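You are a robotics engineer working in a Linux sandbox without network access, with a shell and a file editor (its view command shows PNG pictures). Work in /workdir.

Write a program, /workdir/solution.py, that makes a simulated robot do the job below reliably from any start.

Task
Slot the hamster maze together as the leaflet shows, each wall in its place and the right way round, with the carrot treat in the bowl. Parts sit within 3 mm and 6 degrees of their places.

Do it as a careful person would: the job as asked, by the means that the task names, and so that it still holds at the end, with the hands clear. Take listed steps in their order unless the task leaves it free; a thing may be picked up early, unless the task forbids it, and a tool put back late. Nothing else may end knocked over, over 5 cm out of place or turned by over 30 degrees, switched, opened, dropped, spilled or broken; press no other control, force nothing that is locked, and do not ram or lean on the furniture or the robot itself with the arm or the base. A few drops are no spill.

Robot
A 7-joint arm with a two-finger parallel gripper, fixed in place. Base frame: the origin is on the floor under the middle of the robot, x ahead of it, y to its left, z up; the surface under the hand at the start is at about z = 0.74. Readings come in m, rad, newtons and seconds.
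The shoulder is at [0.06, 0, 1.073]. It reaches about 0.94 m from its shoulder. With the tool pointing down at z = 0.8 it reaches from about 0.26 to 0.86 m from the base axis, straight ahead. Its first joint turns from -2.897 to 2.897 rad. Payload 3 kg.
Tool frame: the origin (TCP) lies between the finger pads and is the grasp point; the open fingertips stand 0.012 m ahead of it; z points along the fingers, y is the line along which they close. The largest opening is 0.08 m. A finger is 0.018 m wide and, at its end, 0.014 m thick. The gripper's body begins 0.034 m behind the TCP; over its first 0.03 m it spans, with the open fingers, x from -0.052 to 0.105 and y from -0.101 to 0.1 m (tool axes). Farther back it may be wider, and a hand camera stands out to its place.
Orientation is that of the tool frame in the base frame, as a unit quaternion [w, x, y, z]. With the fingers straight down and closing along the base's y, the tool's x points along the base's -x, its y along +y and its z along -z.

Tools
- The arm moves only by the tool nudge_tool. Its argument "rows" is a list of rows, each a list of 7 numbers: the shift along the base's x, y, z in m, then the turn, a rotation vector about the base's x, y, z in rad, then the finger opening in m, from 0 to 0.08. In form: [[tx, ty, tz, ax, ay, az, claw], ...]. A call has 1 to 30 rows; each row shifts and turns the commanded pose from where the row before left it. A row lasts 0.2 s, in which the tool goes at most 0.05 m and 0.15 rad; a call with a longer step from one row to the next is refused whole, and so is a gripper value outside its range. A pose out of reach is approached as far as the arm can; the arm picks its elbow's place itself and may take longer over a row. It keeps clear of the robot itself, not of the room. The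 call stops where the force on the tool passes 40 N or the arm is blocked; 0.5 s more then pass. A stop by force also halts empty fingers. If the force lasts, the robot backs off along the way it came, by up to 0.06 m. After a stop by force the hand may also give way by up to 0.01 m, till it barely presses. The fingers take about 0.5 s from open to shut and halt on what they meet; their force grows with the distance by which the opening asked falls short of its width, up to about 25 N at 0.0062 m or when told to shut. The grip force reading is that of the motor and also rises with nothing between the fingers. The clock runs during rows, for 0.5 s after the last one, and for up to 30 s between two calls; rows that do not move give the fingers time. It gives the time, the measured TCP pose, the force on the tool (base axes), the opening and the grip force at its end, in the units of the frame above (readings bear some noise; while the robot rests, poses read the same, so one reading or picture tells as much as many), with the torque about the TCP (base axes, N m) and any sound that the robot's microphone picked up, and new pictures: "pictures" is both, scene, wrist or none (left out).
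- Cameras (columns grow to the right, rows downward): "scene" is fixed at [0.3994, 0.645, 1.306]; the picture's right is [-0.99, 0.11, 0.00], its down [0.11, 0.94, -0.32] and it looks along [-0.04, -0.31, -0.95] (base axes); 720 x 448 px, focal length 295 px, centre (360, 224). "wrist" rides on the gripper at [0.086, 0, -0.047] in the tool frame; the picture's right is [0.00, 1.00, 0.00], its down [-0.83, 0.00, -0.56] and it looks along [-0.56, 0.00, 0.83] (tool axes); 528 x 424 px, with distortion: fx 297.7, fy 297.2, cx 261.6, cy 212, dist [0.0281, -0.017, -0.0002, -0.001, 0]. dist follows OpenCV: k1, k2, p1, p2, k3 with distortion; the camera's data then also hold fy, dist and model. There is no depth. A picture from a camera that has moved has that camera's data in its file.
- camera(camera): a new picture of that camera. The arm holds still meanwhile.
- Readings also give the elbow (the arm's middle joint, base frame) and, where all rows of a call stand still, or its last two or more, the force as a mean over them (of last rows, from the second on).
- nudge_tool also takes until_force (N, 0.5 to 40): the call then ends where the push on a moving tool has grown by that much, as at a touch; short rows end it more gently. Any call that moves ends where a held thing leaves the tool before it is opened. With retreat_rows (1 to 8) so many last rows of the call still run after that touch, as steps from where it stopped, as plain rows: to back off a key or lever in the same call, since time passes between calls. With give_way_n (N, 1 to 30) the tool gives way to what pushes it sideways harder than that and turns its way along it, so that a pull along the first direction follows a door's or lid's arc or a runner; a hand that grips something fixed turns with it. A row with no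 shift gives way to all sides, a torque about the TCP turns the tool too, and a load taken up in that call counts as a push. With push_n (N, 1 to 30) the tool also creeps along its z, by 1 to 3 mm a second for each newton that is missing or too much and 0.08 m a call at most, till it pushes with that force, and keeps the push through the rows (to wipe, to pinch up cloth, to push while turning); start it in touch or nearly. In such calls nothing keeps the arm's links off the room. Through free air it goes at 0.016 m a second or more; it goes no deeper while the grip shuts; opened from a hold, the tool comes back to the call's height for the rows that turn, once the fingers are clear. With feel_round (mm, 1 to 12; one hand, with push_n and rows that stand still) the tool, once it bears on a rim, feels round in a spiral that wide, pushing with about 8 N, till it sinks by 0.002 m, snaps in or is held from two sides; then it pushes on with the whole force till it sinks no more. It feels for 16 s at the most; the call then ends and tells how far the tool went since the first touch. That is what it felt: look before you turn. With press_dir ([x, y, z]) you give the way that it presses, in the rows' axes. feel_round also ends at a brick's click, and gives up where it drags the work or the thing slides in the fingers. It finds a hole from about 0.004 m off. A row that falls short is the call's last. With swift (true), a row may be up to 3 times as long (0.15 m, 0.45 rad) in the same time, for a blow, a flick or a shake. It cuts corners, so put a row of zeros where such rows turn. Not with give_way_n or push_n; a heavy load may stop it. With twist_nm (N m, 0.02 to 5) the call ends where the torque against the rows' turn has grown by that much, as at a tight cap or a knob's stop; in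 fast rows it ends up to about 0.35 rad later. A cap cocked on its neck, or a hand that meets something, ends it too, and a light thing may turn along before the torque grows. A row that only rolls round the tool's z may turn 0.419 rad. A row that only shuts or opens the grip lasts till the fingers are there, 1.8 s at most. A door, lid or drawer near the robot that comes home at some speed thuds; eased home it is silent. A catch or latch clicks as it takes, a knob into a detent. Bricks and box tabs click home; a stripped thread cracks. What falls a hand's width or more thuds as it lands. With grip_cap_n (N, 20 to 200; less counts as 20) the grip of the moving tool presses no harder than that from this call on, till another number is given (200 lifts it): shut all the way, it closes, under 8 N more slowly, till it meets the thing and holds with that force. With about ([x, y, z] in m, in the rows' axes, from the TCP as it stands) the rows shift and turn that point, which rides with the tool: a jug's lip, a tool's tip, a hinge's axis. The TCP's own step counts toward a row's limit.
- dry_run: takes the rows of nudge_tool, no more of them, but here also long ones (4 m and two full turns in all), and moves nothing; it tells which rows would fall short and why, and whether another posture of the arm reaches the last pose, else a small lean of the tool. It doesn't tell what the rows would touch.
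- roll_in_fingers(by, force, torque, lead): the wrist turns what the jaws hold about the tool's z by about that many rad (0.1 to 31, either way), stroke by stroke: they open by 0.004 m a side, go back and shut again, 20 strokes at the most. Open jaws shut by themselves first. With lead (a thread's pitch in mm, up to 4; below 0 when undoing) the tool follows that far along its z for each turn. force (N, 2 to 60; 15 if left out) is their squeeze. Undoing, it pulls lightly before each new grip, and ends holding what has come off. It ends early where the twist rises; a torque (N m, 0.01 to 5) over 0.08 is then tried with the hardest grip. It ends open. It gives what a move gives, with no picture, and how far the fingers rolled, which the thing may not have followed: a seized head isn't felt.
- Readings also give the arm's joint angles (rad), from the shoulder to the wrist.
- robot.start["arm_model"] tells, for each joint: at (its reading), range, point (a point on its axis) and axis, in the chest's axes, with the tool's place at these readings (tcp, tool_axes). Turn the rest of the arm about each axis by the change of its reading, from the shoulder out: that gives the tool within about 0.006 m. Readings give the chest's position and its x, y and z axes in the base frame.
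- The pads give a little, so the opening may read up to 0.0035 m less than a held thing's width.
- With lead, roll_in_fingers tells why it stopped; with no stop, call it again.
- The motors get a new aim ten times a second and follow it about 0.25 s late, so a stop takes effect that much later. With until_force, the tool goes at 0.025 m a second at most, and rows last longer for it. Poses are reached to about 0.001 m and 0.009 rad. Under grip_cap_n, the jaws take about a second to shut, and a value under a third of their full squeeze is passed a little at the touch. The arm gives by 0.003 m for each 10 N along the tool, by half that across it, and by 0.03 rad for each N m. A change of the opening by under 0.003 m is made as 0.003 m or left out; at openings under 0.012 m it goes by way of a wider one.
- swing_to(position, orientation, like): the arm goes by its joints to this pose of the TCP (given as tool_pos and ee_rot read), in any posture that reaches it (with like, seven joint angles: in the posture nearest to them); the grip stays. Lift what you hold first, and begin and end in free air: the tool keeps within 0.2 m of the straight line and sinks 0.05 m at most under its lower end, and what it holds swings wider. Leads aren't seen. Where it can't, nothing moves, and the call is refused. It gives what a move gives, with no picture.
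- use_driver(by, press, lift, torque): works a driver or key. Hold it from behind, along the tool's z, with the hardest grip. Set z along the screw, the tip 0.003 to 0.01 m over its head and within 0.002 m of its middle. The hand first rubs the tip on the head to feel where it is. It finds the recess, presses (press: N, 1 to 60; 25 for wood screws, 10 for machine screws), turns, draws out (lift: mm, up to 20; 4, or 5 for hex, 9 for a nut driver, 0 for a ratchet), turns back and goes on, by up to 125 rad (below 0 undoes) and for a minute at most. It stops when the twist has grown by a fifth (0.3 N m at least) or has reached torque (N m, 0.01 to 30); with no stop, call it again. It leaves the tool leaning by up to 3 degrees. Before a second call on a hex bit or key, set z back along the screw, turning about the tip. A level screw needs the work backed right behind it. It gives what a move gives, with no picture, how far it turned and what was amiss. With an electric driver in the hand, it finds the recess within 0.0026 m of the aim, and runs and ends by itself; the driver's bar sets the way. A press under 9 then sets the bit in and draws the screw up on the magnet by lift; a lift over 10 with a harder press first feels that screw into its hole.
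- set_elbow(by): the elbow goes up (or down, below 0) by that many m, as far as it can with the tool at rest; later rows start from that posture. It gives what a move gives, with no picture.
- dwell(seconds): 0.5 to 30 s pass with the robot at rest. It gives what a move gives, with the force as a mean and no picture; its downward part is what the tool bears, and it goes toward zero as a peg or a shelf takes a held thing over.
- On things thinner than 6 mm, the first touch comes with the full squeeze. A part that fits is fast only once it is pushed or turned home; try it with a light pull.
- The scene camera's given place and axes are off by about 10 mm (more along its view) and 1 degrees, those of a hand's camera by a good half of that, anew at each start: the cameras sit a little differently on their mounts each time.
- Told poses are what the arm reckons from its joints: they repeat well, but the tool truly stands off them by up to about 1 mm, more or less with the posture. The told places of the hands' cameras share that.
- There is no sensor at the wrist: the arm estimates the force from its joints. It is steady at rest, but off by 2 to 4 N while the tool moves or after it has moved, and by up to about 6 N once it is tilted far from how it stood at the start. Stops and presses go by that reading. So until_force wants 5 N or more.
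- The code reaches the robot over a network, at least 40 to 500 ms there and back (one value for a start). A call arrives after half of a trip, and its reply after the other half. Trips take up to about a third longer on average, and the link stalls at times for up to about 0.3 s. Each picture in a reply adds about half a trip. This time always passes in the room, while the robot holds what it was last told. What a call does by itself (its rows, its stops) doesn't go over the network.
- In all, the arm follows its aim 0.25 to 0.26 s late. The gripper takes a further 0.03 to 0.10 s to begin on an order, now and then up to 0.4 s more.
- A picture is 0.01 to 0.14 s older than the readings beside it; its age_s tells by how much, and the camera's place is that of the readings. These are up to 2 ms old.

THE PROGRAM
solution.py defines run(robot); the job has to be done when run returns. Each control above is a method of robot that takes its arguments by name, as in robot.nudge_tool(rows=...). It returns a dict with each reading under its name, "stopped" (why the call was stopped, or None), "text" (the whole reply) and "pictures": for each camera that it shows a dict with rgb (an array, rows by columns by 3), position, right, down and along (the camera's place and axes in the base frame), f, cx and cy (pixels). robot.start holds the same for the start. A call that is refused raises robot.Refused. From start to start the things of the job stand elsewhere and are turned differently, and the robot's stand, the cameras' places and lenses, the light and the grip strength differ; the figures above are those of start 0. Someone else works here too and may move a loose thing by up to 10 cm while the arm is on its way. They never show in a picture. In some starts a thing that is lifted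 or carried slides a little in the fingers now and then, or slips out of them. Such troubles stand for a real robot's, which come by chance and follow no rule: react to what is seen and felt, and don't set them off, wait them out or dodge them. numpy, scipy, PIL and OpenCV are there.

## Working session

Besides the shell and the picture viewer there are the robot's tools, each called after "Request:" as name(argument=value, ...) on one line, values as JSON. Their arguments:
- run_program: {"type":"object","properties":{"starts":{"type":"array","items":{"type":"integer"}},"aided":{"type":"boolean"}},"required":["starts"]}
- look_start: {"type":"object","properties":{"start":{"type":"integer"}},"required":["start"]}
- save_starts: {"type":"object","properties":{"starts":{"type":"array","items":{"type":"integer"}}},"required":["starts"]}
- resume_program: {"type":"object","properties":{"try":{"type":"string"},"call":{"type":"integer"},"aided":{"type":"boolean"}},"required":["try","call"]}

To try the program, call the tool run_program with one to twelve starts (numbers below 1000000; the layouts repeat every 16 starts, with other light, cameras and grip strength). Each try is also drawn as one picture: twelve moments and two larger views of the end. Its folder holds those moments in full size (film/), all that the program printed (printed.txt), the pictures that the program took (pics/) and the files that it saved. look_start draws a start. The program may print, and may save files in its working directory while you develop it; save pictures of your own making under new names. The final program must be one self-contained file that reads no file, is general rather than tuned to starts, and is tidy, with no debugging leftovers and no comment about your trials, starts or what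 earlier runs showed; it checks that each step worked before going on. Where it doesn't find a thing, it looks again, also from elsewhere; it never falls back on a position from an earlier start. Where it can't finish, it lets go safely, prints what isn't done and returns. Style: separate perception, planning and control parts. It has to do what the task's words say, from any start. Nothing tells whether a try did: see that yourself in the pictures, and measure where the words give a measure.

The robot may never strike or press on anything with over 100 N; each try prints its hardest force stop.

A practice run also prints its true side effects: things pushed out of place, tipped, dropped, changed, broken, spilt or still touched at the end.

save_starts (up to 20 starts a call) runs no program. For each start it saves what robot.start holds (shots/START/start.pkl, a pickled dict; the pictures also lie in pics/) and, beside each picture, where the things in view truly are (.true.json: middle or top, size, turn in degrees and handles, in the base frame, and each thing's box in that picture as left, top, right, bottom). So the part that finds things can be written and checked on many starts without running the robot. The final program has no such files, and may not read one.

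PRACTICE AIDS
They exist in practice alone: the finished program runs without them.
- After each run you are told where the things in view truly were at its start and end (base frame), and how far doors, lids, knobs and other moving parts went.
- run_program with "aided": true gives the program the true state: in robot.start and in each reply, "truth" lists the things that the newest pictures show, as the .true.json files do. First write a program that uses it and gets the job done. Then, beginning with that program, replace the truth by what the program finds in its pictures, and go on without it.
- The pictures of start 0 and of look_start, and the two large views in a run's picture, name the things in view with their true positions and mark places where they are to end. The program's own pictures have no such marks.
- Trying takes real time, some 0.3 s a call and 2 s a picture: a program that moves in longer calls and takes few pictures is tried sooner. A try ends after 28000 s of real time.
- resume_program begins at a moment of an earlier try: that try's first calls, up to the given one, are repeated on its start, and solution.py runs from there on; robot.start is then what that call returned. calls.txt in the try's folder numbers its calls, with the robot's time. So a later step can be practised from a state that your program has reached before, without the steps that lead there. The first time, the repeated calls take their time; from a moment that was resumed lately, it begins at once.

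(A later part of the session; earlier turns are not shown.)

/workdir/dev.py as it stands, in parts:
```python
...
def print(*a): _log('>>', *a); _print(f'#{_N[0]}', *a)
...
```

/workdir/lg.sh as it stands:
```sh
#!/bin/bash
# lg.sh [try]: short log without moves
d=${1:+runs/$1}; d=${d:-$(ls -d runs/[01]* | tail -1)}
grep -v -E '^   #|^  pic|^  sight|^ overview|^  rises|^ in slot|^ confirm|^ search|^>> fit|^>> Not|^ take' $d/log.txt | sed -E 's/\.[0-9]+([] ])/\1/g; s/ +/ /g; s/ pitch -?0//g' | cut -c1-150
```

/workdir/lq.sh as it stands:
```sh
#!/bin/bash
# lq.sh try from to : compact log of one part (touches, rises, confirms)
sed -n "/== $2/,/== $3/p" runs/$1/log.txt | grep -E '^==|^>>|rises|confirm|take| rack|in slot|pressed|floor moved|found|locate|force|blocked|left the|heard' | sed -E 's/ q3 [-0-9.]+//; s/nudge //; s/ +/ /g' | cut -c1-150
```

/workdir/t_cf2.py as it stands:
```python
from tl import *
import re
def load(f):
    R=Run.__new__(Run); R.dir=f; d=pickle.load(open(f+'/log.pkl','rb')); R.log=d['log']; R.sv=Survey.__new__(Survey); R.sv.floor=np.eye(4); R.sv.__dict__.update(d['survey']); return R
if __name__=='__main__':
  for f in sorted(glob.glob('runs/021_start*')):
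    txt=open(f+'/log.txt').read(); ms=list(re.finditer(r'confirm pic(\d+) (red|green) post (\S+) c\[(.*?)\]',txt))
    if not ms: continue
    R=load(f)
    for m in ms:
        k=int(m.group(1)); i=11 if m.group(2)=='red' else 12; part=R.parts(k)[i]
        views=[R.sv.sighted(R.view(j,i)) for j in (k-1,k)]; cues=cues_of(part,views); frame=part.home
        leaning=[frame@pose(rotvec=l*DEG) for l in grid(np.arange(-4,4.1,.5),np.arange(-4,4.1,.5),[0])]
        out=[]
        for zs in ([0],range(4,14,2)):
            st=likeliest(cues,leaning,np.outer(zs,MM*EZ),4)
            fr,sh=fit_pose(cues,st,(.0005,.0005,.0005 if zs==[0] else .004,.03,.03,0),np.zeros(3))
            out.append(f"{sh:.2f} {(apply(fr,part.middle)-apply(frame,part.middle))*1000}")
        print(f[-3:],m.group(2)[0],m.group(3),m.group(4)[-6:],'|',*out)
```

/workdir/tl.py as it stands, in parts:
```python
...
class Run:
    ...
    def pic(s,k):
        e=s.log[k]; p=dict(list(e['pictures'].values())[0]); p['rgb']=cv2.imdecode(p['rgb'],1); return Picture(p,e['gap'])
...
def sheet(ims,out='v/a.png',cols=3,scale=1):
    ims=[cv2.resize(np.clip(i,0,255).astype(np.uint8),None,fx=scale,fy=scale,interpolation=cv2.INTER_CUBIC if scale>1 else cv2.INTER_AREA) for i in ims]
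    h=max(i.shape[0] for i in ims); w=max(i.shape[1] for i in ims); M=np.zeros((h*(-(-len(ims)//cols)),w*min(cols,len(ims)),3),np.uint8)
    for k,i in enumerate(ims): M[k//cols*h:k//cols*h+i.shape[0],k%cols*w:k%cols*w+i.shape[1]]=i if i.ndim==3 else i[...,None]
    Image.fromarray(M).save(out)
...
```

Request:
run_program(starts=[136,137,138,139,140,141,142,143,144,147,149,150])

```text
start 136: the program ran to its end; ended at 554 s after 327 calls; force stops 0; side effects: none; picture: runs/043_start136/film.png
truly, at the start (base frame, m): green long wall middle [0.424, 0.531, 0.79], turned -45.0 degrees; yellow long wall middle [0.494, 0.602, 0.79], turned -45.0 degrees; blue long wall middle [0.388, 0.496, 0.79], turned -45.0 degrees; brown long wall middle [0.459, 0.566, 0.79], turned -45.0 degrees; brown cross wall middle [0.804, 0.158, 0.784], turned -45.0 degrees; red cross wall middle [0.868, 0.094, 0.784], turned -45.0 degrees; white cross wall middle [0.772, 0.189, 0.784], turned -45.0 degrees; pink cross wall middle [0.836, 0.126, 0.784], turned -45.0 degrees; brown cross wall middle [0.899, 0.062, 0.784], turned -45.0 degrees; green marker post middle [0.298, 0.486, 0.809], turned -45.0 degrees; red marker post middle [0.341, 0.444, 0.809], turned -45.0 degrees; treat bowl middle [0.346, 0.383, 0.762], turned 90.0 degrees; carrot treat middle [0.607, 0.127, 0.756], turned -9.0 degrees; hamster maze work board middle [0.606, 0.313, 0.752], turned -45.0 degrees; maze floor middle [0.63, 0.309, 0.757], turned -45.0 degrees
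truly, at the end (base frame, m): green long wall middle [0.575, 0.253, 0.794], turned -45.0 degrees; yellow long wall middle [0.617, 0.295, 0.794], turned -45.0 degrees; blue long wall middle [0.659, 0.338, 0.794], turned -45.0 degrees; brown long wall middle [0.702, 0.38, 0.794], turned -45.0 degrees; brown cross wall middle [0.553, 0.401, 0.8], turned -45.0 degrees; red cross wall middle [0.595, 0.359, 0.8], turned -45.0 degrees; white cross wall middle [0.638, 0.316, 0.8], turned -45.0 degrees; pink cross wall middle [0.681, 0.274, 0.8], turned -45.0 degrees; brown cross wall middle [0.723, 0.232, 0.8], turned -45.0 degrees; green marker post middle [0.463, 0.322, 0.814], turned -101.0 degrees; red marker post middle [0.617, 0.168, 0.813], turned -102.0 degrees; treat bowl middle [0.659, 0.21, 0.766], turned 135.0 degrees; carrot treat middle [0.658, 0.208, 0.765], turned -62.0 degrees; maze floor middle [0.63, 0.309, 0.757], turned -45.0 degrees; hamster maze work board middle [0.606, 0.313, 0.752], turned -45.0 degrees; leaflet middle [0.852, 0.479, 0.873], turned -49.0 degrees
#327 The maze is complete.
calls [29, 25, 24, 21, 17, 21, 25, 21, 21, 21, 22, 33, 22] pics 114 real 747

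start 137: the program ran to its end; ended at 600 s after 348 calls; force stops 0; side effects: none; picture: runs/043_start137/film.png
truly, at the start (base frame, m): green long wall middle [0.317, 0.566, 0.79], turned -45.0 degrees; yellow long wall middle [0.388, 0.637, 0.79], turned -45.0 degrees; blue long wall middle [0.282, 0.531, 0.79], turned -45.0 degrees; brown long wall middle [0.353, 0.602, 0.79], turned -45.0 degrees; brown cross wall middle [0.698, 0.193, 0.784], turned -45.0 degrees; red cross wall middle [0.762, 0.129, 0.784], turned -45.0 degrees; white cross wall middle [0.666, 0.225, 0.784], turned -45.0 degrees; pink cross wall middle [0.73, 0.161, 0.784], turned -45.0 degrees; brown cross wall middle [0.793, 0.098, 0.784], turned -45.0 degrees; green marker post middle [0.192, 0.522, 0.809], turned -45.0 degrees; red marker post middle [0.235, 0.479, 0.809], turned -45.0 degrees; treat bowl middle [0.286, 0.403, 0.762], turned -90.0 degrees; carrot treat middle [0.572, 0.018, 0.747], turned -101.0 degrees; hamster maze work board middle [0.5, 0.349, 0.752], turned -45.0 degrees; maze floor middle [0.524, 0.344, 0.757], turned -45.0 degrees
truly, at the end (base frame, m): green long wall middle [0.469, 0.288, 0.794], turned -45.0 degrees; yellow long wall middle [0.511, 0.331, 0.794], turned -45.0 degrees; blue long wall middle [0.553, 0.373, 0.794], turned -45.0 degrees; brown long wall middle [0.595, 0.416, 0.794], turned -45.0 degrees; brown cross wall middle [0.446, 0.437, 0.8], turned -45.0 degrees; red cross wall middle [0.489, 0.394, 0.8], turned -45.0 degrees; white cross wall middle [0.531, 0.352, 0.8], turned -45.0 degrees; pink cross wall middle [0.575, 0.31, 0.8], turned -45.0 degrees; brown cross wall middle [0.617, 0.267,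 0.8], turned -45.0 degrees; green marker post middle [0.358, 0.356, 0.813], turned -121.0 degrees; red marker post middle [0.511, 0.204, 0.813], turned -124.0 degrees; treat bowl middle [0.553, 0.246, 0.766], turned -91.0 degrees; carrot treat middle [0.552, 0.246, 0.765], turned -143.0 degrees; maze floor middle [0.524, 0.344, 0.757], turned -45.0 degrees; hamster maze work board middle [0.5, 0.349, 0.752], turned -45.0 degrees; leaflet middle [0.733, 0.601, 0.873], turned -33.0 degrees
#348 The maze is complete.
calls [28, 23, 21, 20, 25, 27, 25, 22, 22, 23, 21, 22, 44] pics 119 real 794

start 138: the program ran to its end; ended at 575 s after 343 calls; force stops 0; side effects: none; picture: runs/043_start138/film.png
truly, at the start (base frame, m): green long wall middle [0.353, 0.531, 0.79], turned -45.0 degrees; yellow long wall middle [0.424, 0.602, 0.79], turned -45.0 degrees; blue long wall middle [0.317, 0.496, 0.79], turned -45.0 degrees; brown long wall middle [0.388, 0.566, 0.79], turned -45.0 degrees; brown cross wall middle [0.733, 0.158, 0.784], turned -45.0 degrees; red cross wall middle [0.797, 0.094, 0.784], turned -45.0 degrees; white cross wall middle [0.701, 0.19, 0.784], turned -45.0 degrees; pink cross wall middle [0.765, 0.126, 0.784], turned -45.0 degrees; brown cross wall middle [0.829, 0.062, 0.784], turned -45.0 degrees; green marker post middle [0.228, 0.486, 0.809], turned -45.0 degrees; red marker post middle [0.27, 0.444, 0.809], turned -45.0 degrees; treat bowl middle [0.335, 0.339, 0.762], turned -148.0 degrees; carrot treat middle [0.53, 0.091, 0.756], turned -59.0 degrees; maze floor middle [0.559, 0.309, 0.757], turned -45.0 degrees; hamster maze work board middle [0.535, 0.313, 0.752], turned -45.0 degrees
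truly, at the end (base frame, m): green long wall middle [0.503, 0.252, 0.794], turned -45.0 degrees; yellow long wall middle [0.546, 0.295, 0.794], turned -45.0 degrees; blue long wall middle [0.589, 0.338, 0.794], turned -45.0 degrees; brown long wall middle [0.631, 0.38, 0.794], turned -45.0 degrees; brown cross wall middle [0.482, 0.401, 0.8], turned -45.0 degrees; red cross wall middle [0.525, 0.359, 0.8], turned -45.0 degrees; white cross wall middle [0.567, 0.317, 0.8], turned -45.0 degrees; pink cross wall middle [0.61, 0.274, 0.8], turned -45.0 degrees; brown cross wall middle [0.652, 0.232, 0.8], turned -45.0 degrees; green marker post middle [0.393, 0.321, 0.813], turned -122.0 degrees; red marker post middle [0.546, 0.168, 0.813], turned -102.0 degrees; treat bowl middle [0.588, 0.21, 0.766], turned -164.0 degrees; carrot treat middle [0.588, 0.211, 0.765], turned -46.0 degrees; maze floor middle [0.559, 0.309, 0.757], turned -45.0 degrees; hamster maze work board middle [0.535, 0.313, 0.752], turned -45.0 degrees; leaflet middle [0.793, 0.509, 0.873], turned -35.0 degrees
#343 The maze is complete.
calls [47, 25, 25, 22, 20, 21, 22, 21, 21, 21, 21, 22, 30] pics 119 real 793

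start 139: the program ran to its end; ended at 596 s after 319 calls; force stops 0; side effects: none; picture: runs/043_start139/film.png
truly, at the start (base frame, m): green long wall middle [0.317, 0.566, 0.79], turned -45.0 degrees; yellow long wall middle [0.388, 0.637, 0.79], turned -45.0 degrees; blue long wall middle [0.282, 0.531, 0.79], turned -45.0 degrees; brown long wall middle [0.353, 0.602, 0.79], turned -45.0 degrees; brown cross wall middle [0.698, 0.193, 0.784], turned -45.0 degrees; red cross wall middle [0.762, 0.129, 0.784], turned -45.0 degrees; white cross wall middle [0.666, 0.225, 0.784], turned -45.0 degrees; pink cross wall middle [0.73, 0.161, 0.784], turned -45.0 degrees; brown cross wall middle [0.793, 0.098, 0.784], turned -45.0 degrees; green marker post middle [0.192, 0.522, 0.809], turned -45.0 degrees; red marker post middle [0.235, 0.479, 0.809], turned -45.0 degrees; treat bowl middle [0.256, 0.433, 0.762], turned -34.0 degrees; carrot treat middle [0.477, 0.153, 0.756], turned -30.0 degrees; maze floor middle [0.524, 0.344, 0.757], turned -45.0 degrees; hamster maze work board middle [0.5, 0.349, 0.752], turned -45.0 degrees
truly, at the end (base frame, m): green long wall middle [0.468, 0.289, 0.794], turned -45.0 degrees; yellow long wall middle [0.511, 0.331, 0.794], turned -45.0 degrees; blue long wall middle [0.553, 0.374, 0.794], turned -45.0 degrees; brown long wall middle [0.596, 0.416, 0.794], turned -45.0 degrees; brown cross wall middle [0.617, 0.267, 0.8], turned -45.0 degrees; red cross wall middle [0.489, 0.395, 0.8], turned -45.0 degrees; white cross wall middle [0.532, 0.353, 0.8], turned -45.0 degrees; pink cross wall middle [0.575, 0.31, 0.8], turned -45.0 degrees; brown cross wall middle [0.447, 0.437, 0.8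], turned -45.0 degrees; green marker post middle [0.358, 0.356, 0.813], turned -124.0 degrees; red marker post middle [0.51, 0.204, 0.813], turned -124.0 degrees; treat bowl middle [0.552, 0.246, 0.766], turned -109.0 degrees; carrot treat middle [0.554, 0.245, 0.765], turned -42.0 degrees; maze floor middle [0.524, 0.344, 0.757], turned -45.0 degrees; hamster maze work board middle [0.5, 0.349, 0.752], turned -45.0 degrees; leaflet middle [0.767, 0.503, 0.873], turned -40.0 degrees
#319 The maze is complete.
calls [30, 25, 24, 21, 17, 18, 25, 21, 23, 22, 21, 22, 23] pics 109 real 762

start 140: the program ran to its end; ended at 613 s after 349 calls; force stops 0; side effects: none; picture: runs/043_start140/film.png
truly, at the start (base frame, m): green long wall middle [0.353, 0.602, 0.79], turned -45.0 degrees; yellow long wall middle [0.424, 0.672, 0.79], turned -45.0 degrees; blue long wall middle [0.317, 0.566, 0.79], turned -45.0 degrees; brown long wall middle [0.388, 0.637, 0.79], turned -45.0 degrees; brown cross wall middle [0.733, 0.228, 0.784], turned -45.0 degrees; red cross wall middle [0.797, 0.165, 0.784], turned -45.0 degrees; white cross wall middle [0.701, 0.26, 0.784], turned -45.0 degrees; pink cross wall middle [0.765, 0.197, 0.784], turned -45.0 degrees; brown cross wall middle [0.829, 0.133, 0.784], turned -45.0 degrees; green marker post middle [0.228, 0.557, 0.809], turned -45.0 degrees; red marker post middle [0.27, 0.515, 0.809], turned -45.0 degrees; treat bowl middle [0.329, 0.421, 0.762], turned -72.0 degrees; carrot treat middle [0.537, 0.176, 0.756], turned 49.0 degrees; maze floor middle [0.559, 0.38, 0.757], turned -45.0 degrees; hamster maze work board middle [0.535, 0.384, 0.752], turned -45.0 degrees
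truly, at the end (base frame, m): green long wall middle [0.503, 0.324, 0.794], turned -45.0 degrees; yellow long wall middle [0.546, 0.366, 0.794], turned -45.0 degrees; blue long wall middle [0.588, 0.408, 0.794], turned -45.0 degrees; brown long wall middle [0.631, 0.451, 0.794], turned -45.0 degrees; brown cross wall middle [0.652, 0.302, 0.8], turned -45.0 degrees; red cross wall middle [0.524, 0.43, 0.8], turned -45.0 degrees; white cross wall middle [0.566, 0.387, 0.8], turned -45.0 degrees; pink cross wall middle [0.61, 0.345, 0.8], turned -45.0 degrees; brown cross wall middle [0.482, 0.472, 0.8], turned -45.0 degrees; green marker post middle [0.393, 0.392, 0.813], turned -123.0 degrees; red marker post middle [0.546, 0.239, 0.813], turned -122.0 degrees; treat bowl middle [0.589, 0.281, 0.766], turned -72.0 degrees; carrot treat middle [0.587, 0.281, 0.765], turned 45.0 degrees; maze floor middle [0.559, 0.38, 0.757], turned -45.0 degrees; hamster maze work board middle [0.535, 0.384, 0.752], turned -45.0 degrees; leaflet middle [0.772, 0.631, 0.873], turned -48.0 degrees
#191 red cross wall: it slid in the fingers
#349 The maze is complete.
calls [26, 25, 25, 18, 19, 20, 26, 52, 22, 21, 19, 22, 30] pics 122 real 822

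start 141: the program ran to its end; ended at 543 s after 317 calls; force stops 0; side effects: none; picture: runs/043_start141/film.png
truly, at the start (base frame, m): green long wall middle [0.625, 0.226, 0.79], turned -90.0 degrees; yellow long wall middle [0.725, 0.226, 0.79], turned -90.0 degrees; blue long wall middle [0.575, 0.226, 0.79], turned -90.0 degrees; brown long wall middle [0.675, 0.226, 0.79], turned -90.0 degrees; brown cross wall middle [0.63, -0.307, 0.784], turned -90.0 degrees; red cross wall middle [0.63, -0.397, 0.784], turned -90.0 degrees; white cross wall middle [0.63, -0.262, 0.784], turned -90.0 degrees; pink cross wall middle [0.63, -0.352, 0.784], turned -90.0 degrees; brown cross wall middle [0.63, -0.442, 0.784], turned -90.0 degrees; green marker post middle [0.505, 0.283, 0.809], turned -90.0 degrees; red marker post middle [0.505, 0.223, 0.809], turned -90.0 degrees; treat bowl middle [0.482, 0.169, 0.762], turned -143.0 degrees; carrot treat middle [0.418, -0.195, 0.747], turned 121.0 degrees; maze floor middle [0.614, -0.077, 0.757], turned -90.0 degrees; hamster maze work board middle [0.6, -0.057, 0.752], turned -90.0 degrees
truly, at the end (base frame, m): green long wall middle [0.535, -0.077, 0.794], turned -90.0 degrees; yellow long wall middle [0.595, -0.077, 0.794], turned -90.0 degrees; blue long wall middle [0.655, -0.077, 0.794], turned -90.0 degrees; brown long wall middle [0.715, -0.077, 0.794], turned -90.0 degrees; brown cross wall middle [0.625, 0.043, 0.8], turned -90.0 degrees; red cross wall middle [0.625, -0.017, 0.8], turned -90.0 degrees; white cross wall middle [0.626, -0.077, 0.8], turned -90.0 degrees; pink cross wall middle [0.625, -0.137, 0.8], turned -90.0 degrees; brown cross wall middle [0.626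, -0.197, 0.8], turned -90.0 degrees; green marker post middle [0.504, 0.048, 0.814], turned -167.0 degrees; red marker post middle [0.505, -0.167, 0.813], turned -168.0 degrees; treat bowl middle [0.565, -0.167, 0.766], turned -114.0 degrees; carrot treat middle [0.565, -0.167, 0.765], turned 81.0 degrees; maze floor middle [0.614, -0.077, 0.757], turned -90.0 degrees; hamster maze work board middle [0.6, -0.057, 0.752], turned -90.0 degrees; leaflet middle [0.923, -0.162, 0.873], turned -95.0 degrees
#317 The maze is complete.
calls [29, 26, 24, 17, 20, 21, 25, 21, 21, 21, 21, 23, 24] pics 111 real 712

start 142: the program ran to its end; ended at 643 s after 347 calls; force stops 0; side effects: none; picture: runs/043_start142/film.png
truly, at the start (base frame, m): green long wall middle [0.388, 0.496, 0.79], turned -45.0 degrees; yellow long wall middle [0.459, 0.566, 0.79], turned -45.0 degrees; blue long wall middle [0.353, 0.46, 0.79], turned -45.0 degrees; brown long wall middle [0.424, 0.531, 0.79], turned -45.0 degrees; brown cross wall middle [0.769, 0.122, 0.784], turned -45.0 degrees; red cross wall middle [0.832, 0.059, 0.784], turned -45.0 degrees; white cross wall middle [0.737, 0.154, 0.784], turned -45.0 degrees; pink cross wall middle [0.8, 0.091, 0.784], turned -45.0 degrees; brown cross wall middle [0.864, 0.027, 0.784], turned -45.0 degrees; green marker post middle [0.263, 0.451, 0.809], turned -45.0 degrees; red marker post middle [0.305, 0.409, 0.809], turned -45.0 degrees; treat bowl middle [0.321, 0.338, 0.762], turned -21.0 degrees; carrot treat middle [0.518, 0.069, 0.747], turned 143.0 degrees; maze floor middle [0.595, 0.274, 0.757], turned -45.0 degrees; hamster maze work board middle [0.571, 0.278, 0.752], turned -45.0 degrees
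truly, at the end (base frame, m): green long wall middle [0.539, 0.218, 0.794], turned -45.0 degrees; yellow long wall middle [0.581, 0.26, 0.794], turned -45.0 degrees; blue long wall middle [0.624, 0.303, 0.794], turned -45.0 degrees; brown long wall middle [0.667, 0.345, 0.794], turned -45.0 degrees; brown cross wall middle [0.517, 0.366, 0.8], turned -45.0 degrees; red cross wall middle [0.56, 0.324, 0.8], turned -45.0 degrees; white cross wall middle [0.602, 0.281, 0.8], turned -45.0 degrees; pink cross wall middle [0.645, 0.239, 0.8], turned -45.0 degrees; brown cross wall middle [0.687, 0.197, 0.8], turned -45.0 degrees; green marker post middle [0.428, 0.286, 0.813], turned -100.0 degrees; red marker post middle [0.581, 0.133, 0.813], turned -101.0 degrees; treat bowl middle [0.624, 0.175, 0.766], turned 10.0 degrees; carrot treat middle [0.623, 0.174, 0.765], turned 134.0 degrees; maze floor middle [0.595, 0.274, 0.757], turned -45.0 degrees; hamster maze work board middle [0.571, 0.278, 0.752], turned -45.0 degrees; leaflet middle [0.837, 0.446, 0.873], turned -46.0 degrees
#347 The maze is complete.
calls [30, 22, 33, 20, 21, 21, 26, 22, 21, 21, 22, 40, 23] pics 119 real 842

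start 143: the program ran to its end; ended at 626 s after 325 calls; force stops 0; side effects: none; picture: runs/043_start143/film.png
truly, at the start (base frame, m): green long wall middle [0.317, 0.566, 0.79], turned -45.0 degrees; yellow long wall middle [0.388, 0.637, 0.79], turned -45.0 degrees; blue long wall middle [0.282, 0.531, 0.79], turned -45.0 degrees; brown long wall middle [0.353, 0.602, 0.79], turned -45.0 degrees; brown cross wall middle [0.698, 0.193, 0.784], turned -45.0 degrees; red cross wall middle [0.762, 0.129, 0.784], turned -45.0 degrees; white cross wall middle [0.666, 0.225, 0.784], turned -45.0 degrees; pink cross wall middle [0.73, 0.161, 0.784], turned -45.0 degrees; brown cross wall middle [0.793, 0.098, 0.784], turned -45.0 degrees; green marker post middle [0.192, 0.522, 0.809], turned -45.0 degrees; red marker post middle [0.235, 0.479, 0.809], turned -45.0 degrees; treat bowl middle [0.214, 0.422, 0.762], turned -106.0 degrees; carrot treat middle [0.504, 0.159, 0.756], turned -145.0 degrees; maze floor middle [0.524, 0.344, 0.757], turned -45.0 degrees; hamster maze work board middle [0.5, 0.349, 0.752], turned -45.0 degrees
truly, at the end (base frame, m): green long wall middle [0.468, 0.288, 0.794], turned -45.0 degrees; yellow long wall middle [0.511, 0.331, 0.794], turned -45.0 degrees; blue long wall middle [0.553, 0.373, 0.794], turned -45.0 degrees; brown long wall middle [0.596, 0.416, 0.794], turned -45.0 degrees; brown cross wall middle [0.617, 0.268, 0.8], turned -45.0 degrees; red cross wall middle [0.49, 0.394, 0.8], turned -45.0 degrees; white cross wall middle [0.532, 0.352, 0.8], turned -45.0 degrees; pink cross wall middle [0.575, 0.309, 0.8], turned -45.0 degrees; brown cross wall middle [0.447, 0.437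, 0.8], turned -45.0 degrees; green marker post middle [0.358, 0.356, 0.813], turned -123.0 degrees; red marker post middle [0.511, 0.204, 0.813], turned -125.0 degrees; treat bowl middle [0.553, 0.246, 0.766], turned -136.0 degrees; carrot treat middle [0.552, 0.246, 0.765], turned -135.0 degrees; maze floor middle [0.524, 0.344, 0.757], turned -45.0 degrees; hamster maze work board middle [0.5, 0.349, 0.752], turned -45.0 degrees; leaflet middle [0.77, 0.561, 0.873], turned -62.0 degrees
#325 The maze is complete.
calls [28, 25, 26, 19, 20, 21, 23, 21, 21, 21, 21, 32, 22] pics 113 real 789

start 144: the program ran to its end; ended at 571 s after 313 calls; force stops 0; side effects: none; picture: runs/043_start144/film.png
truly, at the start (base frame, m): green long wall middle [0.317, 0.566, 0.79], turned -45.0 degrees; yellow long wall middle [0.388, 0.637, 0.79], turned -45.0 degrees; blue long wall middle [0.282, 0.531, 0.79], turned -45.0 degrees; brown long wall middle [0.353, 0.602, 0.79], turned -45.0 degrees; brown cross wall middle [0.698, 0.193, 0.784], turned -45.0 degrees; red cross wall middle [0.762, 0.129, 0.784], turned -45.0 degrees; white cross wall middle [0.666, 0.225, 0.784], turned -45.0 degrees; pink cross wall middle [0.73, 0.161, 0.784], turned -45.0 degrees; brown cross wall middle [0.793, 0.098, 0.784], turned -45.0 degrees; green marker post middle [0.192, 0.522, 0.809], turned -45.0 degrees; red marker post middle [0.235, 0.479, 0.809], turned -45.0 degrees; treat bowl middle [0.281, 0.344, 0.762], turned 171.0 degrees; carrot treat middle [0.507, 0.158, 0.756], turned -131.0 degrees
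truly, at the end (base frame, m): green long wall middle [0.469, 0.289, 0.794], turned -45.0 degrees; yellow long wall middle [0.511, 0.331, 0.794], turned -45.0 degrees; blue long wall middle [0.553, 0.374, 0.794], turned -45.0 degrees; brown long wall middle [0.596, 0.416, 0.794], turned -45.0 degrees; brown cross wall middle [0.617, 0.268, 0.8], turned -45.0 degrees; red cross wall middle [0.49, 0.395, 0.8], turned -45.0 degrees; white cross wall middle [0.532, 0.353, 0.8], turned -45.0 degrees; pink cross wall middle [0.575, 0.31, 0.8], turned -45.0 degrees; brown cross wall middle [0.447, 0.437, 0.8], turned -45.0 degrees; green marker post middle [0.358, 0.356, 0.813], turned -122.0 degrees; red marker post middle [0.511, 0.203, 0.814], turned -124.0 degrees; treat bowl middle [0.554, 0.246, 0.766], turned 157.0 degrees; carrot treat middle [0.553, 0.246, 0.765], turned -136.0 degrees; maze floor middle [0.524, 0.344, 0.757], turned -45.0 degrees; hamster maze work board middle [0.5, 0.349, 0.752], turned -45.0 degrees; leaflet middle [0.764, 0.547, 0.873], turned -47.0 degrees
#313 The maze is complete.
calls [27, 22, 24, 21, 21, 17, 22, 22, 22, 23, 22, 22, 23] pics 109 real 732

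start 147: the program ran to its end; ended at 894 s after 421 calls; force stops 0; side effects: none; picture: runs/043_start147/film.png
truly, at the start (base frame, m): green long wall middle [0.388, 0.566, 0.79], turned -45.0 degrees; yellow long wall middle [0.459, 0.637, 0.79], turned -45.0 degrees; blue long wall middle [0.353, 0.531, 0.79], turned -45.0 degrees; brown long wall middle [0.424, 0.602, 0.79], turned -45.0 degrees; brown cross wall middle [0.769, 0.193, 0.784], turned -45.0 degrees; red cross wall middle [0.832, 0.129, 0.784], turned -45.0 degrees; white cross wall middle [0.737, 0.225, 0.784], turned -45.0 degrees; pink cross wall middle [0.8, 0.161, 0.784], turned -45.0 degrees; brown cross wall middle [0.864, 0.098, 0.784], turned -45.0 degrees; green marker post middle [0.263, 0.522, 0.809], turned -45.0 degrees; red marker post middle [0.305, 0.479, 0.809], turned -45.0 degrees; treat bowl middle [0.311, 0.359, 0.758], turned -20.0 degrees; carrot treat middle [0.624, 0.034, 0.747], turned -176.0 degrees; hamster maze work board middle [0.571, 0.349, 0.752], turned -45.0 degrees; maze floor middle [0.595, 0.344, 0.757], turned -45.0 degrees; leaflet middle [0.786, 0.563, 0.873], turned -45.0 degrees
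truly, at the end (base frame, m): green long wall middle [0.539, 0.289, 0.794], turned -45.0 degrees; yellow long wall middle [0.582, 0.331, 0.794], turned -45.0 degrees; blue long wall middle [0.624, 0.374, 0.794], turned -45.0 degrees; brown long wall middle [0.666, 0.417, 0.794], turned -45.0 degrees; brown cross wall middle [0.688, 0.268, 0.8], turned -45.0 degrees; red cross wall middle [0.56, 0.395, 0.8], turned -45.0 degrees; white cross wall middle [0.603, 0.353, 0.8], turned -45.0 degrees; pink cross wall middle [0.645, 0.31, 0.8], turned -45.0 degrees; brown cross wall middle [0.518, 0.437, 0.8], turned -45.0 degrees; green marker post middle [0.429, 0.356, 0.814], turned -125.0 degrees; red marker post middle [0.581, 0.204, 0.813], turned -103.0 degrees; treat bowl middle [0.624, 0.246, 0.766], turned 25.0 degrees; carrot treat middle [0.622, 0.247, 0.765], turned 135.0 degrees; maze floor middle [0.595, 0.345, 0.757], turned -45.0 degrees; hamster maze work board middle [0.571, 0.349, 0.752], turned -45.0 degrees; leaflet middle [0.786, 0.563, 0.873], turned -45.0 degrees
#235 brown cross wall: it slipped out of the fingers
#275 pink cross wall: it slipped out of the fingers
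#421 The maze is complete.
calls [28, 26, 21, 21, 17, 20, 26, 22, 22, 40, 89, 21, 42] pics 140 real 1066

start 149: the program ran to its end; ended at 585 s after 336 calls; force stops 0; side effects: none; picture: runs/043_start149/film.png
truly, at the start (base frame, m): green long wall middle [0.424, 0.531, 0.79], turned -45.0 degrees; yellow long wall middle [0.494, 0.602, 0.79], turned -45.0 degrees; blue long wall middle [0.388, 0.496, 0.79], turned -45.0 degrees; brown long wall middle [0.459, 0.566, 0.79], turned -45.0 degrees; brown cross wall middle [0.804, 0.158, 0.784], turned -45.0 degrees; red cross wall middle [0.868, 0.094, 0.784], turned -45.0 degrees; white cross wall middle [0.772, 0.189, 0.784], turned -45.0 degrees; pink cross wall middle [0.836, 0.126, 0.784], turned -45.0 degrees; brown cross wall middle [0.899, 0.062, 0.784], turned -45.0 degrees; green marker post middle [0.298, 0.486, 0.809], turned -45.0 degrees; red marker post middle [0.341, 0.444, 0.809], turned -45.0 degrees; treat bowl middle [0.326, 0.337, 0.757], turned 36.0 degrees; carrot treat middle [0.639, 0.058, 0.756], turned -175.0 degrees
truly, at the end (base frame, m): green long wall middle [0.576, 0.253, 0.794], turned -45.0 degrees; yellow long wall middle [0.618, 0.296, 0.794], turned -45.0 degrees; blue long wall middle [0.66, 0.339, 0.794], turned -45.0 degrees; brown long wall middle [0.703, 0.381, 0.794], turned -45.0 degrees; brown cross wall middle [0.554, 0.402, 0.8], turned -45.0 degrees; red cross wall middle [0.597, 0.359, 0.8], turned -45.0 degrees; white cross wall middle [0.639, 0.317, 0.8], turned -45.0 degrees; pink cross wall middle [0.682, 0.275, 0.8], turned -45.0 degrees; brown cross wall middle [0.724, 0.232, 0.8], turned -45.0 degrees; green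 marker post middle [0.464, 0.321, 0.813], turned -89.0 degrees; red marker post middle [0.617, 0.168, 0.813], turned -103.0 degrees; treat bowl middle [0.659, 0.21, 0.766], turned 81.0 degrees; carrot treat middle [0.659, 0.211, 0.765], turned -135.0 degrees; maze floor middle [0.63, 0.309, 0.757], turned -45.0 degrees; hamster maze work board middle [0.606, 0.313, 0.752], turned -45.0 degrees; leaflet middle [0.867, 0.498, 0.873], turned -51.0 degrees
#336 The maze is complete.
calls [29, 26, 26, 21, 27, 17, 25, 22, 21, 21, 22, 22, 32] pics 116 real 807

start 150: the program ran to its end; ended at 532 s after 327 calls; force stops 0; side effects: none; picture: runs/043_start150/film.png
truly, at the start (base frame, m): green long wall middle [0.424, 0.531, 0.79], turned -45.0 degrees; yellow long wall middle [0.494, 0.602, 0.79], turned -45.0 degrees; blue long wall middle [0.388, 0.496, 0.79], turned -45.0 degrees; brown long wall middle [0.459, 0.566, 0.79], turned -45.0 degrees; brown cross wall middle [0.804, 0.158, 0.784], turned -45.0 degrees; red cross wall middle [0.868, 0.094, 0.784], turned -45.0 degrees; white cross wall middle [0.772, 0.19, 0.784], turned -45.0 degrees; pink cross wall middle [0.836, 0.126, 0.784], turned -45.0 degrees; brown cross wall middle [0.899, 0.062, 0.784], turned -45.0 degrees; green marker post middle [0.298, 0.486, 0.809], turned -45.0 degrees; red marker post middle [0.341, 0.444, 0.809], turned -45.0 degrees; treat bowl middle [0.317, 0.345, 0.757], turned 131.0 degrees; carrot treat middle [0.622, 0.081, 0.756], turned 142.0 degrees
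truly, at the end (base frame, m): green long wall middle [0.574, 0.254, 0.794], turned -45.0 degrees; yellow long wall middle [0.616, 0.296, 0.794], turned -45.0 degrees; blue long wall middle [0.659, 0.338, 0.794], turned -45.0 degrees; brown long wall middle [0.702, 0.381, 0.794], turned -45.0 degrees; brown cross wall middle [0.723, 0.232, 0.8], turned -45.0 degrees; red cross wall middle [0.596, 0.36, 0.8], turned -45.0 degrees; white cross wall middle [0.638, 0.318, 0.8], turned -45.0 degrees; pink cross wall middle [0.681, 0.275, 0.8], turned -45.0 degrees; brown cross wall middle [0.553, 0.402, 0.8], turned -45.0 degrees; green marker post middle [0.463, 0.321, 0.814], turned -102.0 degrees; red marker post middle [0.616, 0.169, 0.813], turned -103.0 degrees; treat bowl middle [0.659, 0.21, 0.766], turned 170.0 degrees; carrot treat middle [0.659, 0.211, 0.765], turned 134.0 degrees; maze floor middle [0.63, 0.309, 0.757], turned -45.0 degrees; hamster maze work board middle [0.606, 0.314, 0.752], turned -45.0 degrees; leaflet middle [0.834, 0.507, 0.873], turned -48.0 degrees
#327 The maze is complete.
calls [29, 25, 31, 21, 22, 20, 25, 22, 21, 21, 21, 22, 22] pics 114 real 734
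```

```bash
cd /workdir; cat > t_x.py <<'EOF'
from t_cf2 import *
fs={}
for f in sorted(glob.glob('runs/042*')+glob.glob('runs/043*')):
    st=int(f.split('start')[-1])
    if st!=131: fs[st%16]=f
ims=[]
for lay in sorted(fs):
    R=load(fs[lay]); best=None
    p=R.pic(0); ims.append(cv2.putText(np.ascontiguousarray(p.rgb[300:424,90:400][::-1,::-1]).astype(np.uint8),str(lay),(2,18),0,.7,(255,0,255),2))
sheet(ims,cols=4,scale=1.25)
EOF
python t_x.py; ls start0/pics; python - <<'EOF'
import json,glob
d=json.load(open(glob.glob('/workdir/shots/5/pics/*scene*.true.json')[0])); print(str(d)[:600])
EOF
```

```text
000_scene.json
000_scene.png
000_wrist.json
000_wrist.png
{'time_s': 0.0, 'things': [{'name': 'green long wall', 'centre': [0.424, 0.531, 0.79], 'size': [0.266, 0.004, 0.082], 'yaw': -45.0, 'tilt': 0, 'foot_top_z': [0.749, 0.831], 'box': [143, 219, 190, 380]}, {'name': 'yellow long wall', 'centre': [0.494, 0.602, 0.79], 'size': [0.266, 0.004, 0.082], 'yaw': -45.0, 'tilt': 0, 'foot_top_z': [0.749, 0.831], 'box': [75, 240, 118, 413]}, {'name': 'blue long wall', 'centre': [0.388, 0.496, 0.79], 'size': [0.266, 0.004, 0.082], 'yaw': -45.0, 'tilt': 0, 'foot_top_z': [0.749, 0.831], 'box': [173, 209, 223, 365]}, {'name': 'brown long wall', 'centre': [0.459, 
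```

View /workdir/v/a.png

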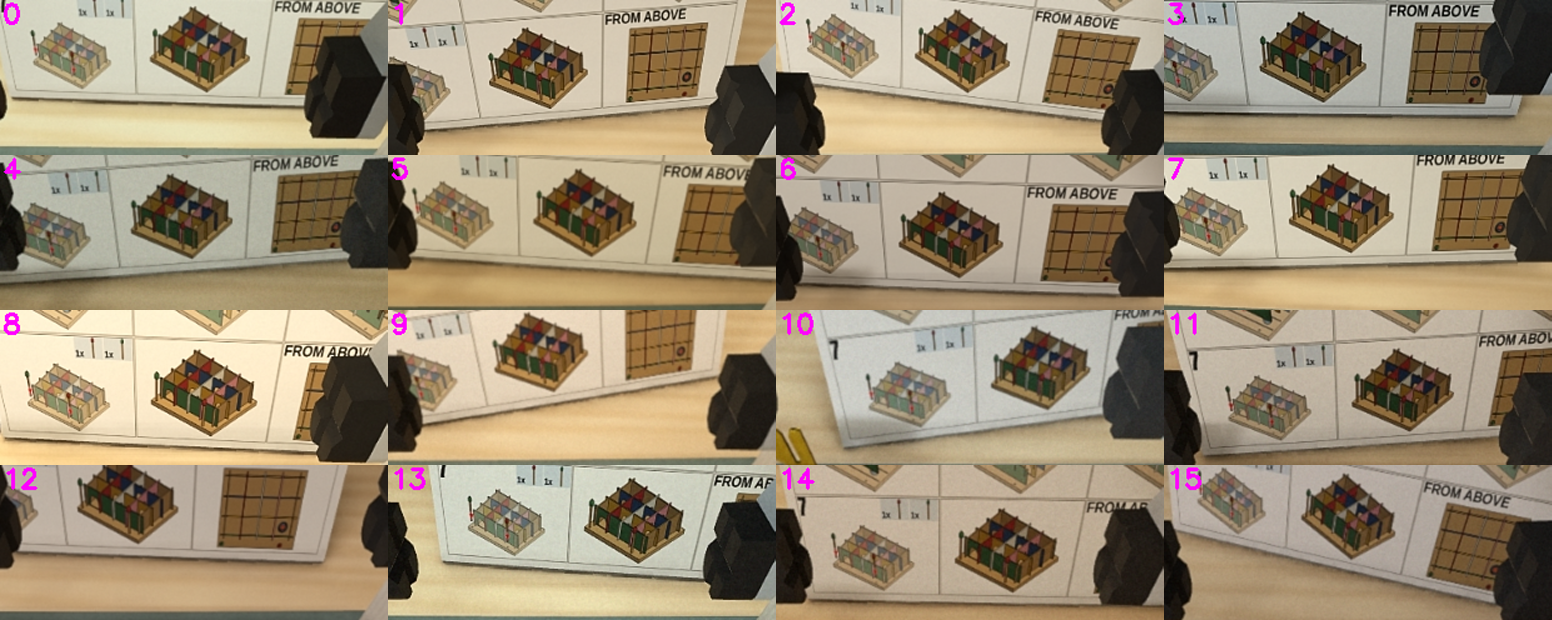

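View /workdir/runs/043_start147/film.png

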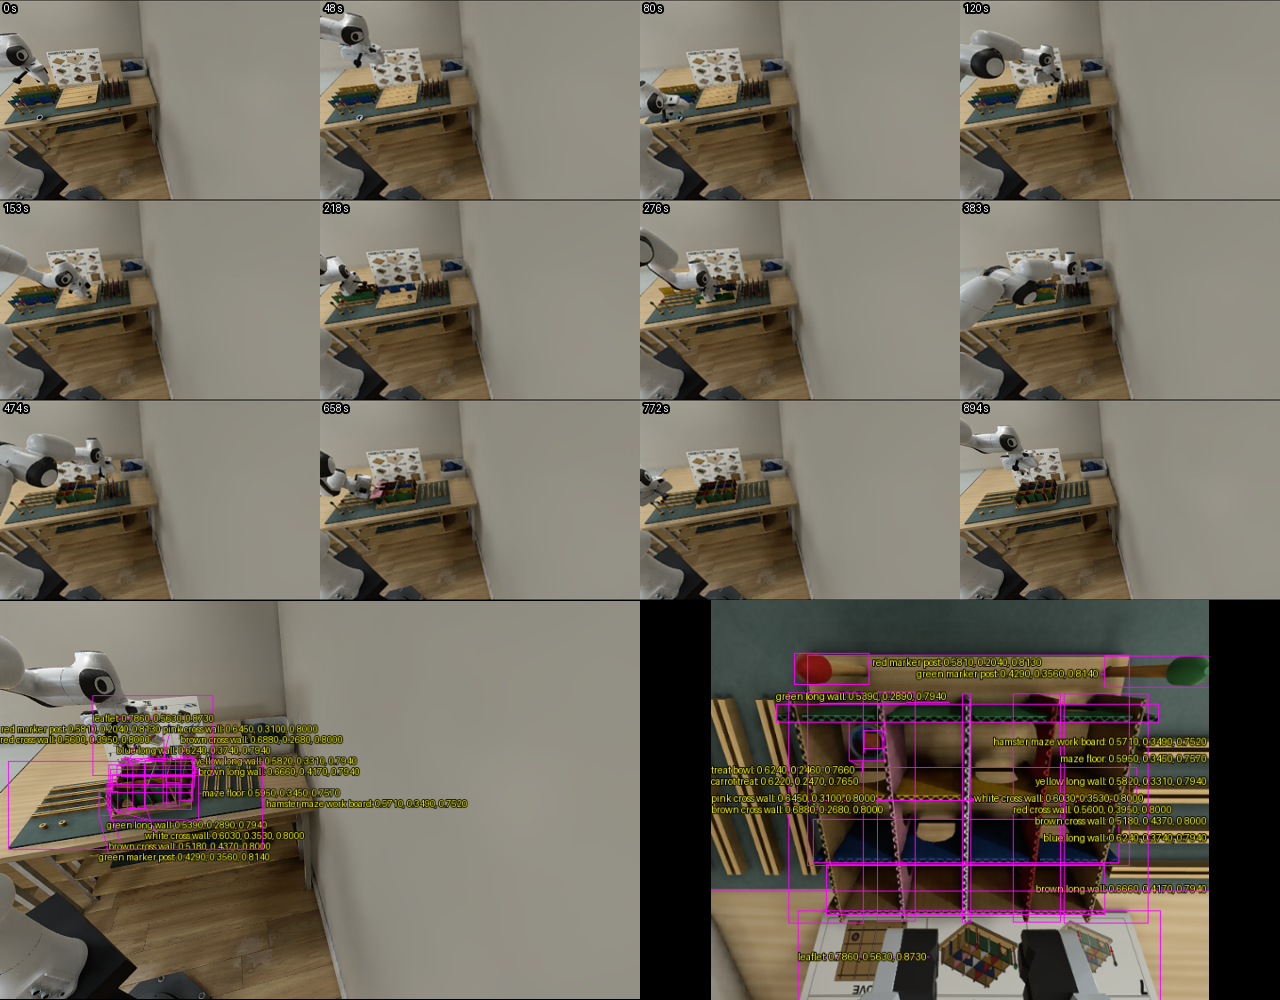

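```bash
cd /workdir; ./lg.sh 043_start147 | tail -22; ./lq.sh 043_start138 bowl carrot; grep -h "moved" runs/043*/log.txt
```

```text
 carrot in bowl pic30 True 
== blue long wall (call 80)
== brown long wall (call 101)
== green long wall (call 122)
== yellow long wall (call 139)
== white cross wall (call 159)
== red cross wall (call 185)
== brown cross wall (call 207)
== brown cross wall (call 229)
>> brown cross wall: it slipped out of the fingers
 found pic87 c[230. 16 19. ] yaw 90 roll 0 
== pink cross wall (call 269)
>> pink cross wall: it slipped out of the fingers
 locate pic99 0 c[238 24 0] yaw 90 roll -90.0
 found pic99 c[238 24 0] yaw 90 roll -90 
 trestle [238 0 12] [-128. 126 -0] hold[-24. -12. 35.] width 70 tilt 0 to c[-118. 11. 72.] yaw 90 roll -90.0
 locate pic104 0 c[-118 12 72] yaw 90 roll -89.0
 pinch c[-118 12 72] yaw 90 roll -89 hold[ 0. 0. 59.] roll 58
 rack
== red post (call 358)
== green post (call 379)
>> The maze is complete.
== bowl (call 25)
 locate pic14 0.74 c[-180. -137. -2.3] yaw 0.0 roll 0.0 pitch -0.0
 found pic14 c[-180. -137. -2.3] yaw 0.0 roll 0.0 pitch -0.0 
 take c[-180. -137. -2.3] yaw 0.0 roll 0.0 pitch -0.0 hold [ 0. 0. 26.5] lean -0 
 rises [6.5 6.5]
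 rises [6.6 6.6]
 rises [6.7 6.7]
 rises [6.6 6.6]
 rises [0.1 0.1]
 confirm pic27 bowl 0.74 c[ 90.2 -49.5 1.6] yaw 135.0 roll -0.1 pitch -0.1 
== carrot (call 72)
```

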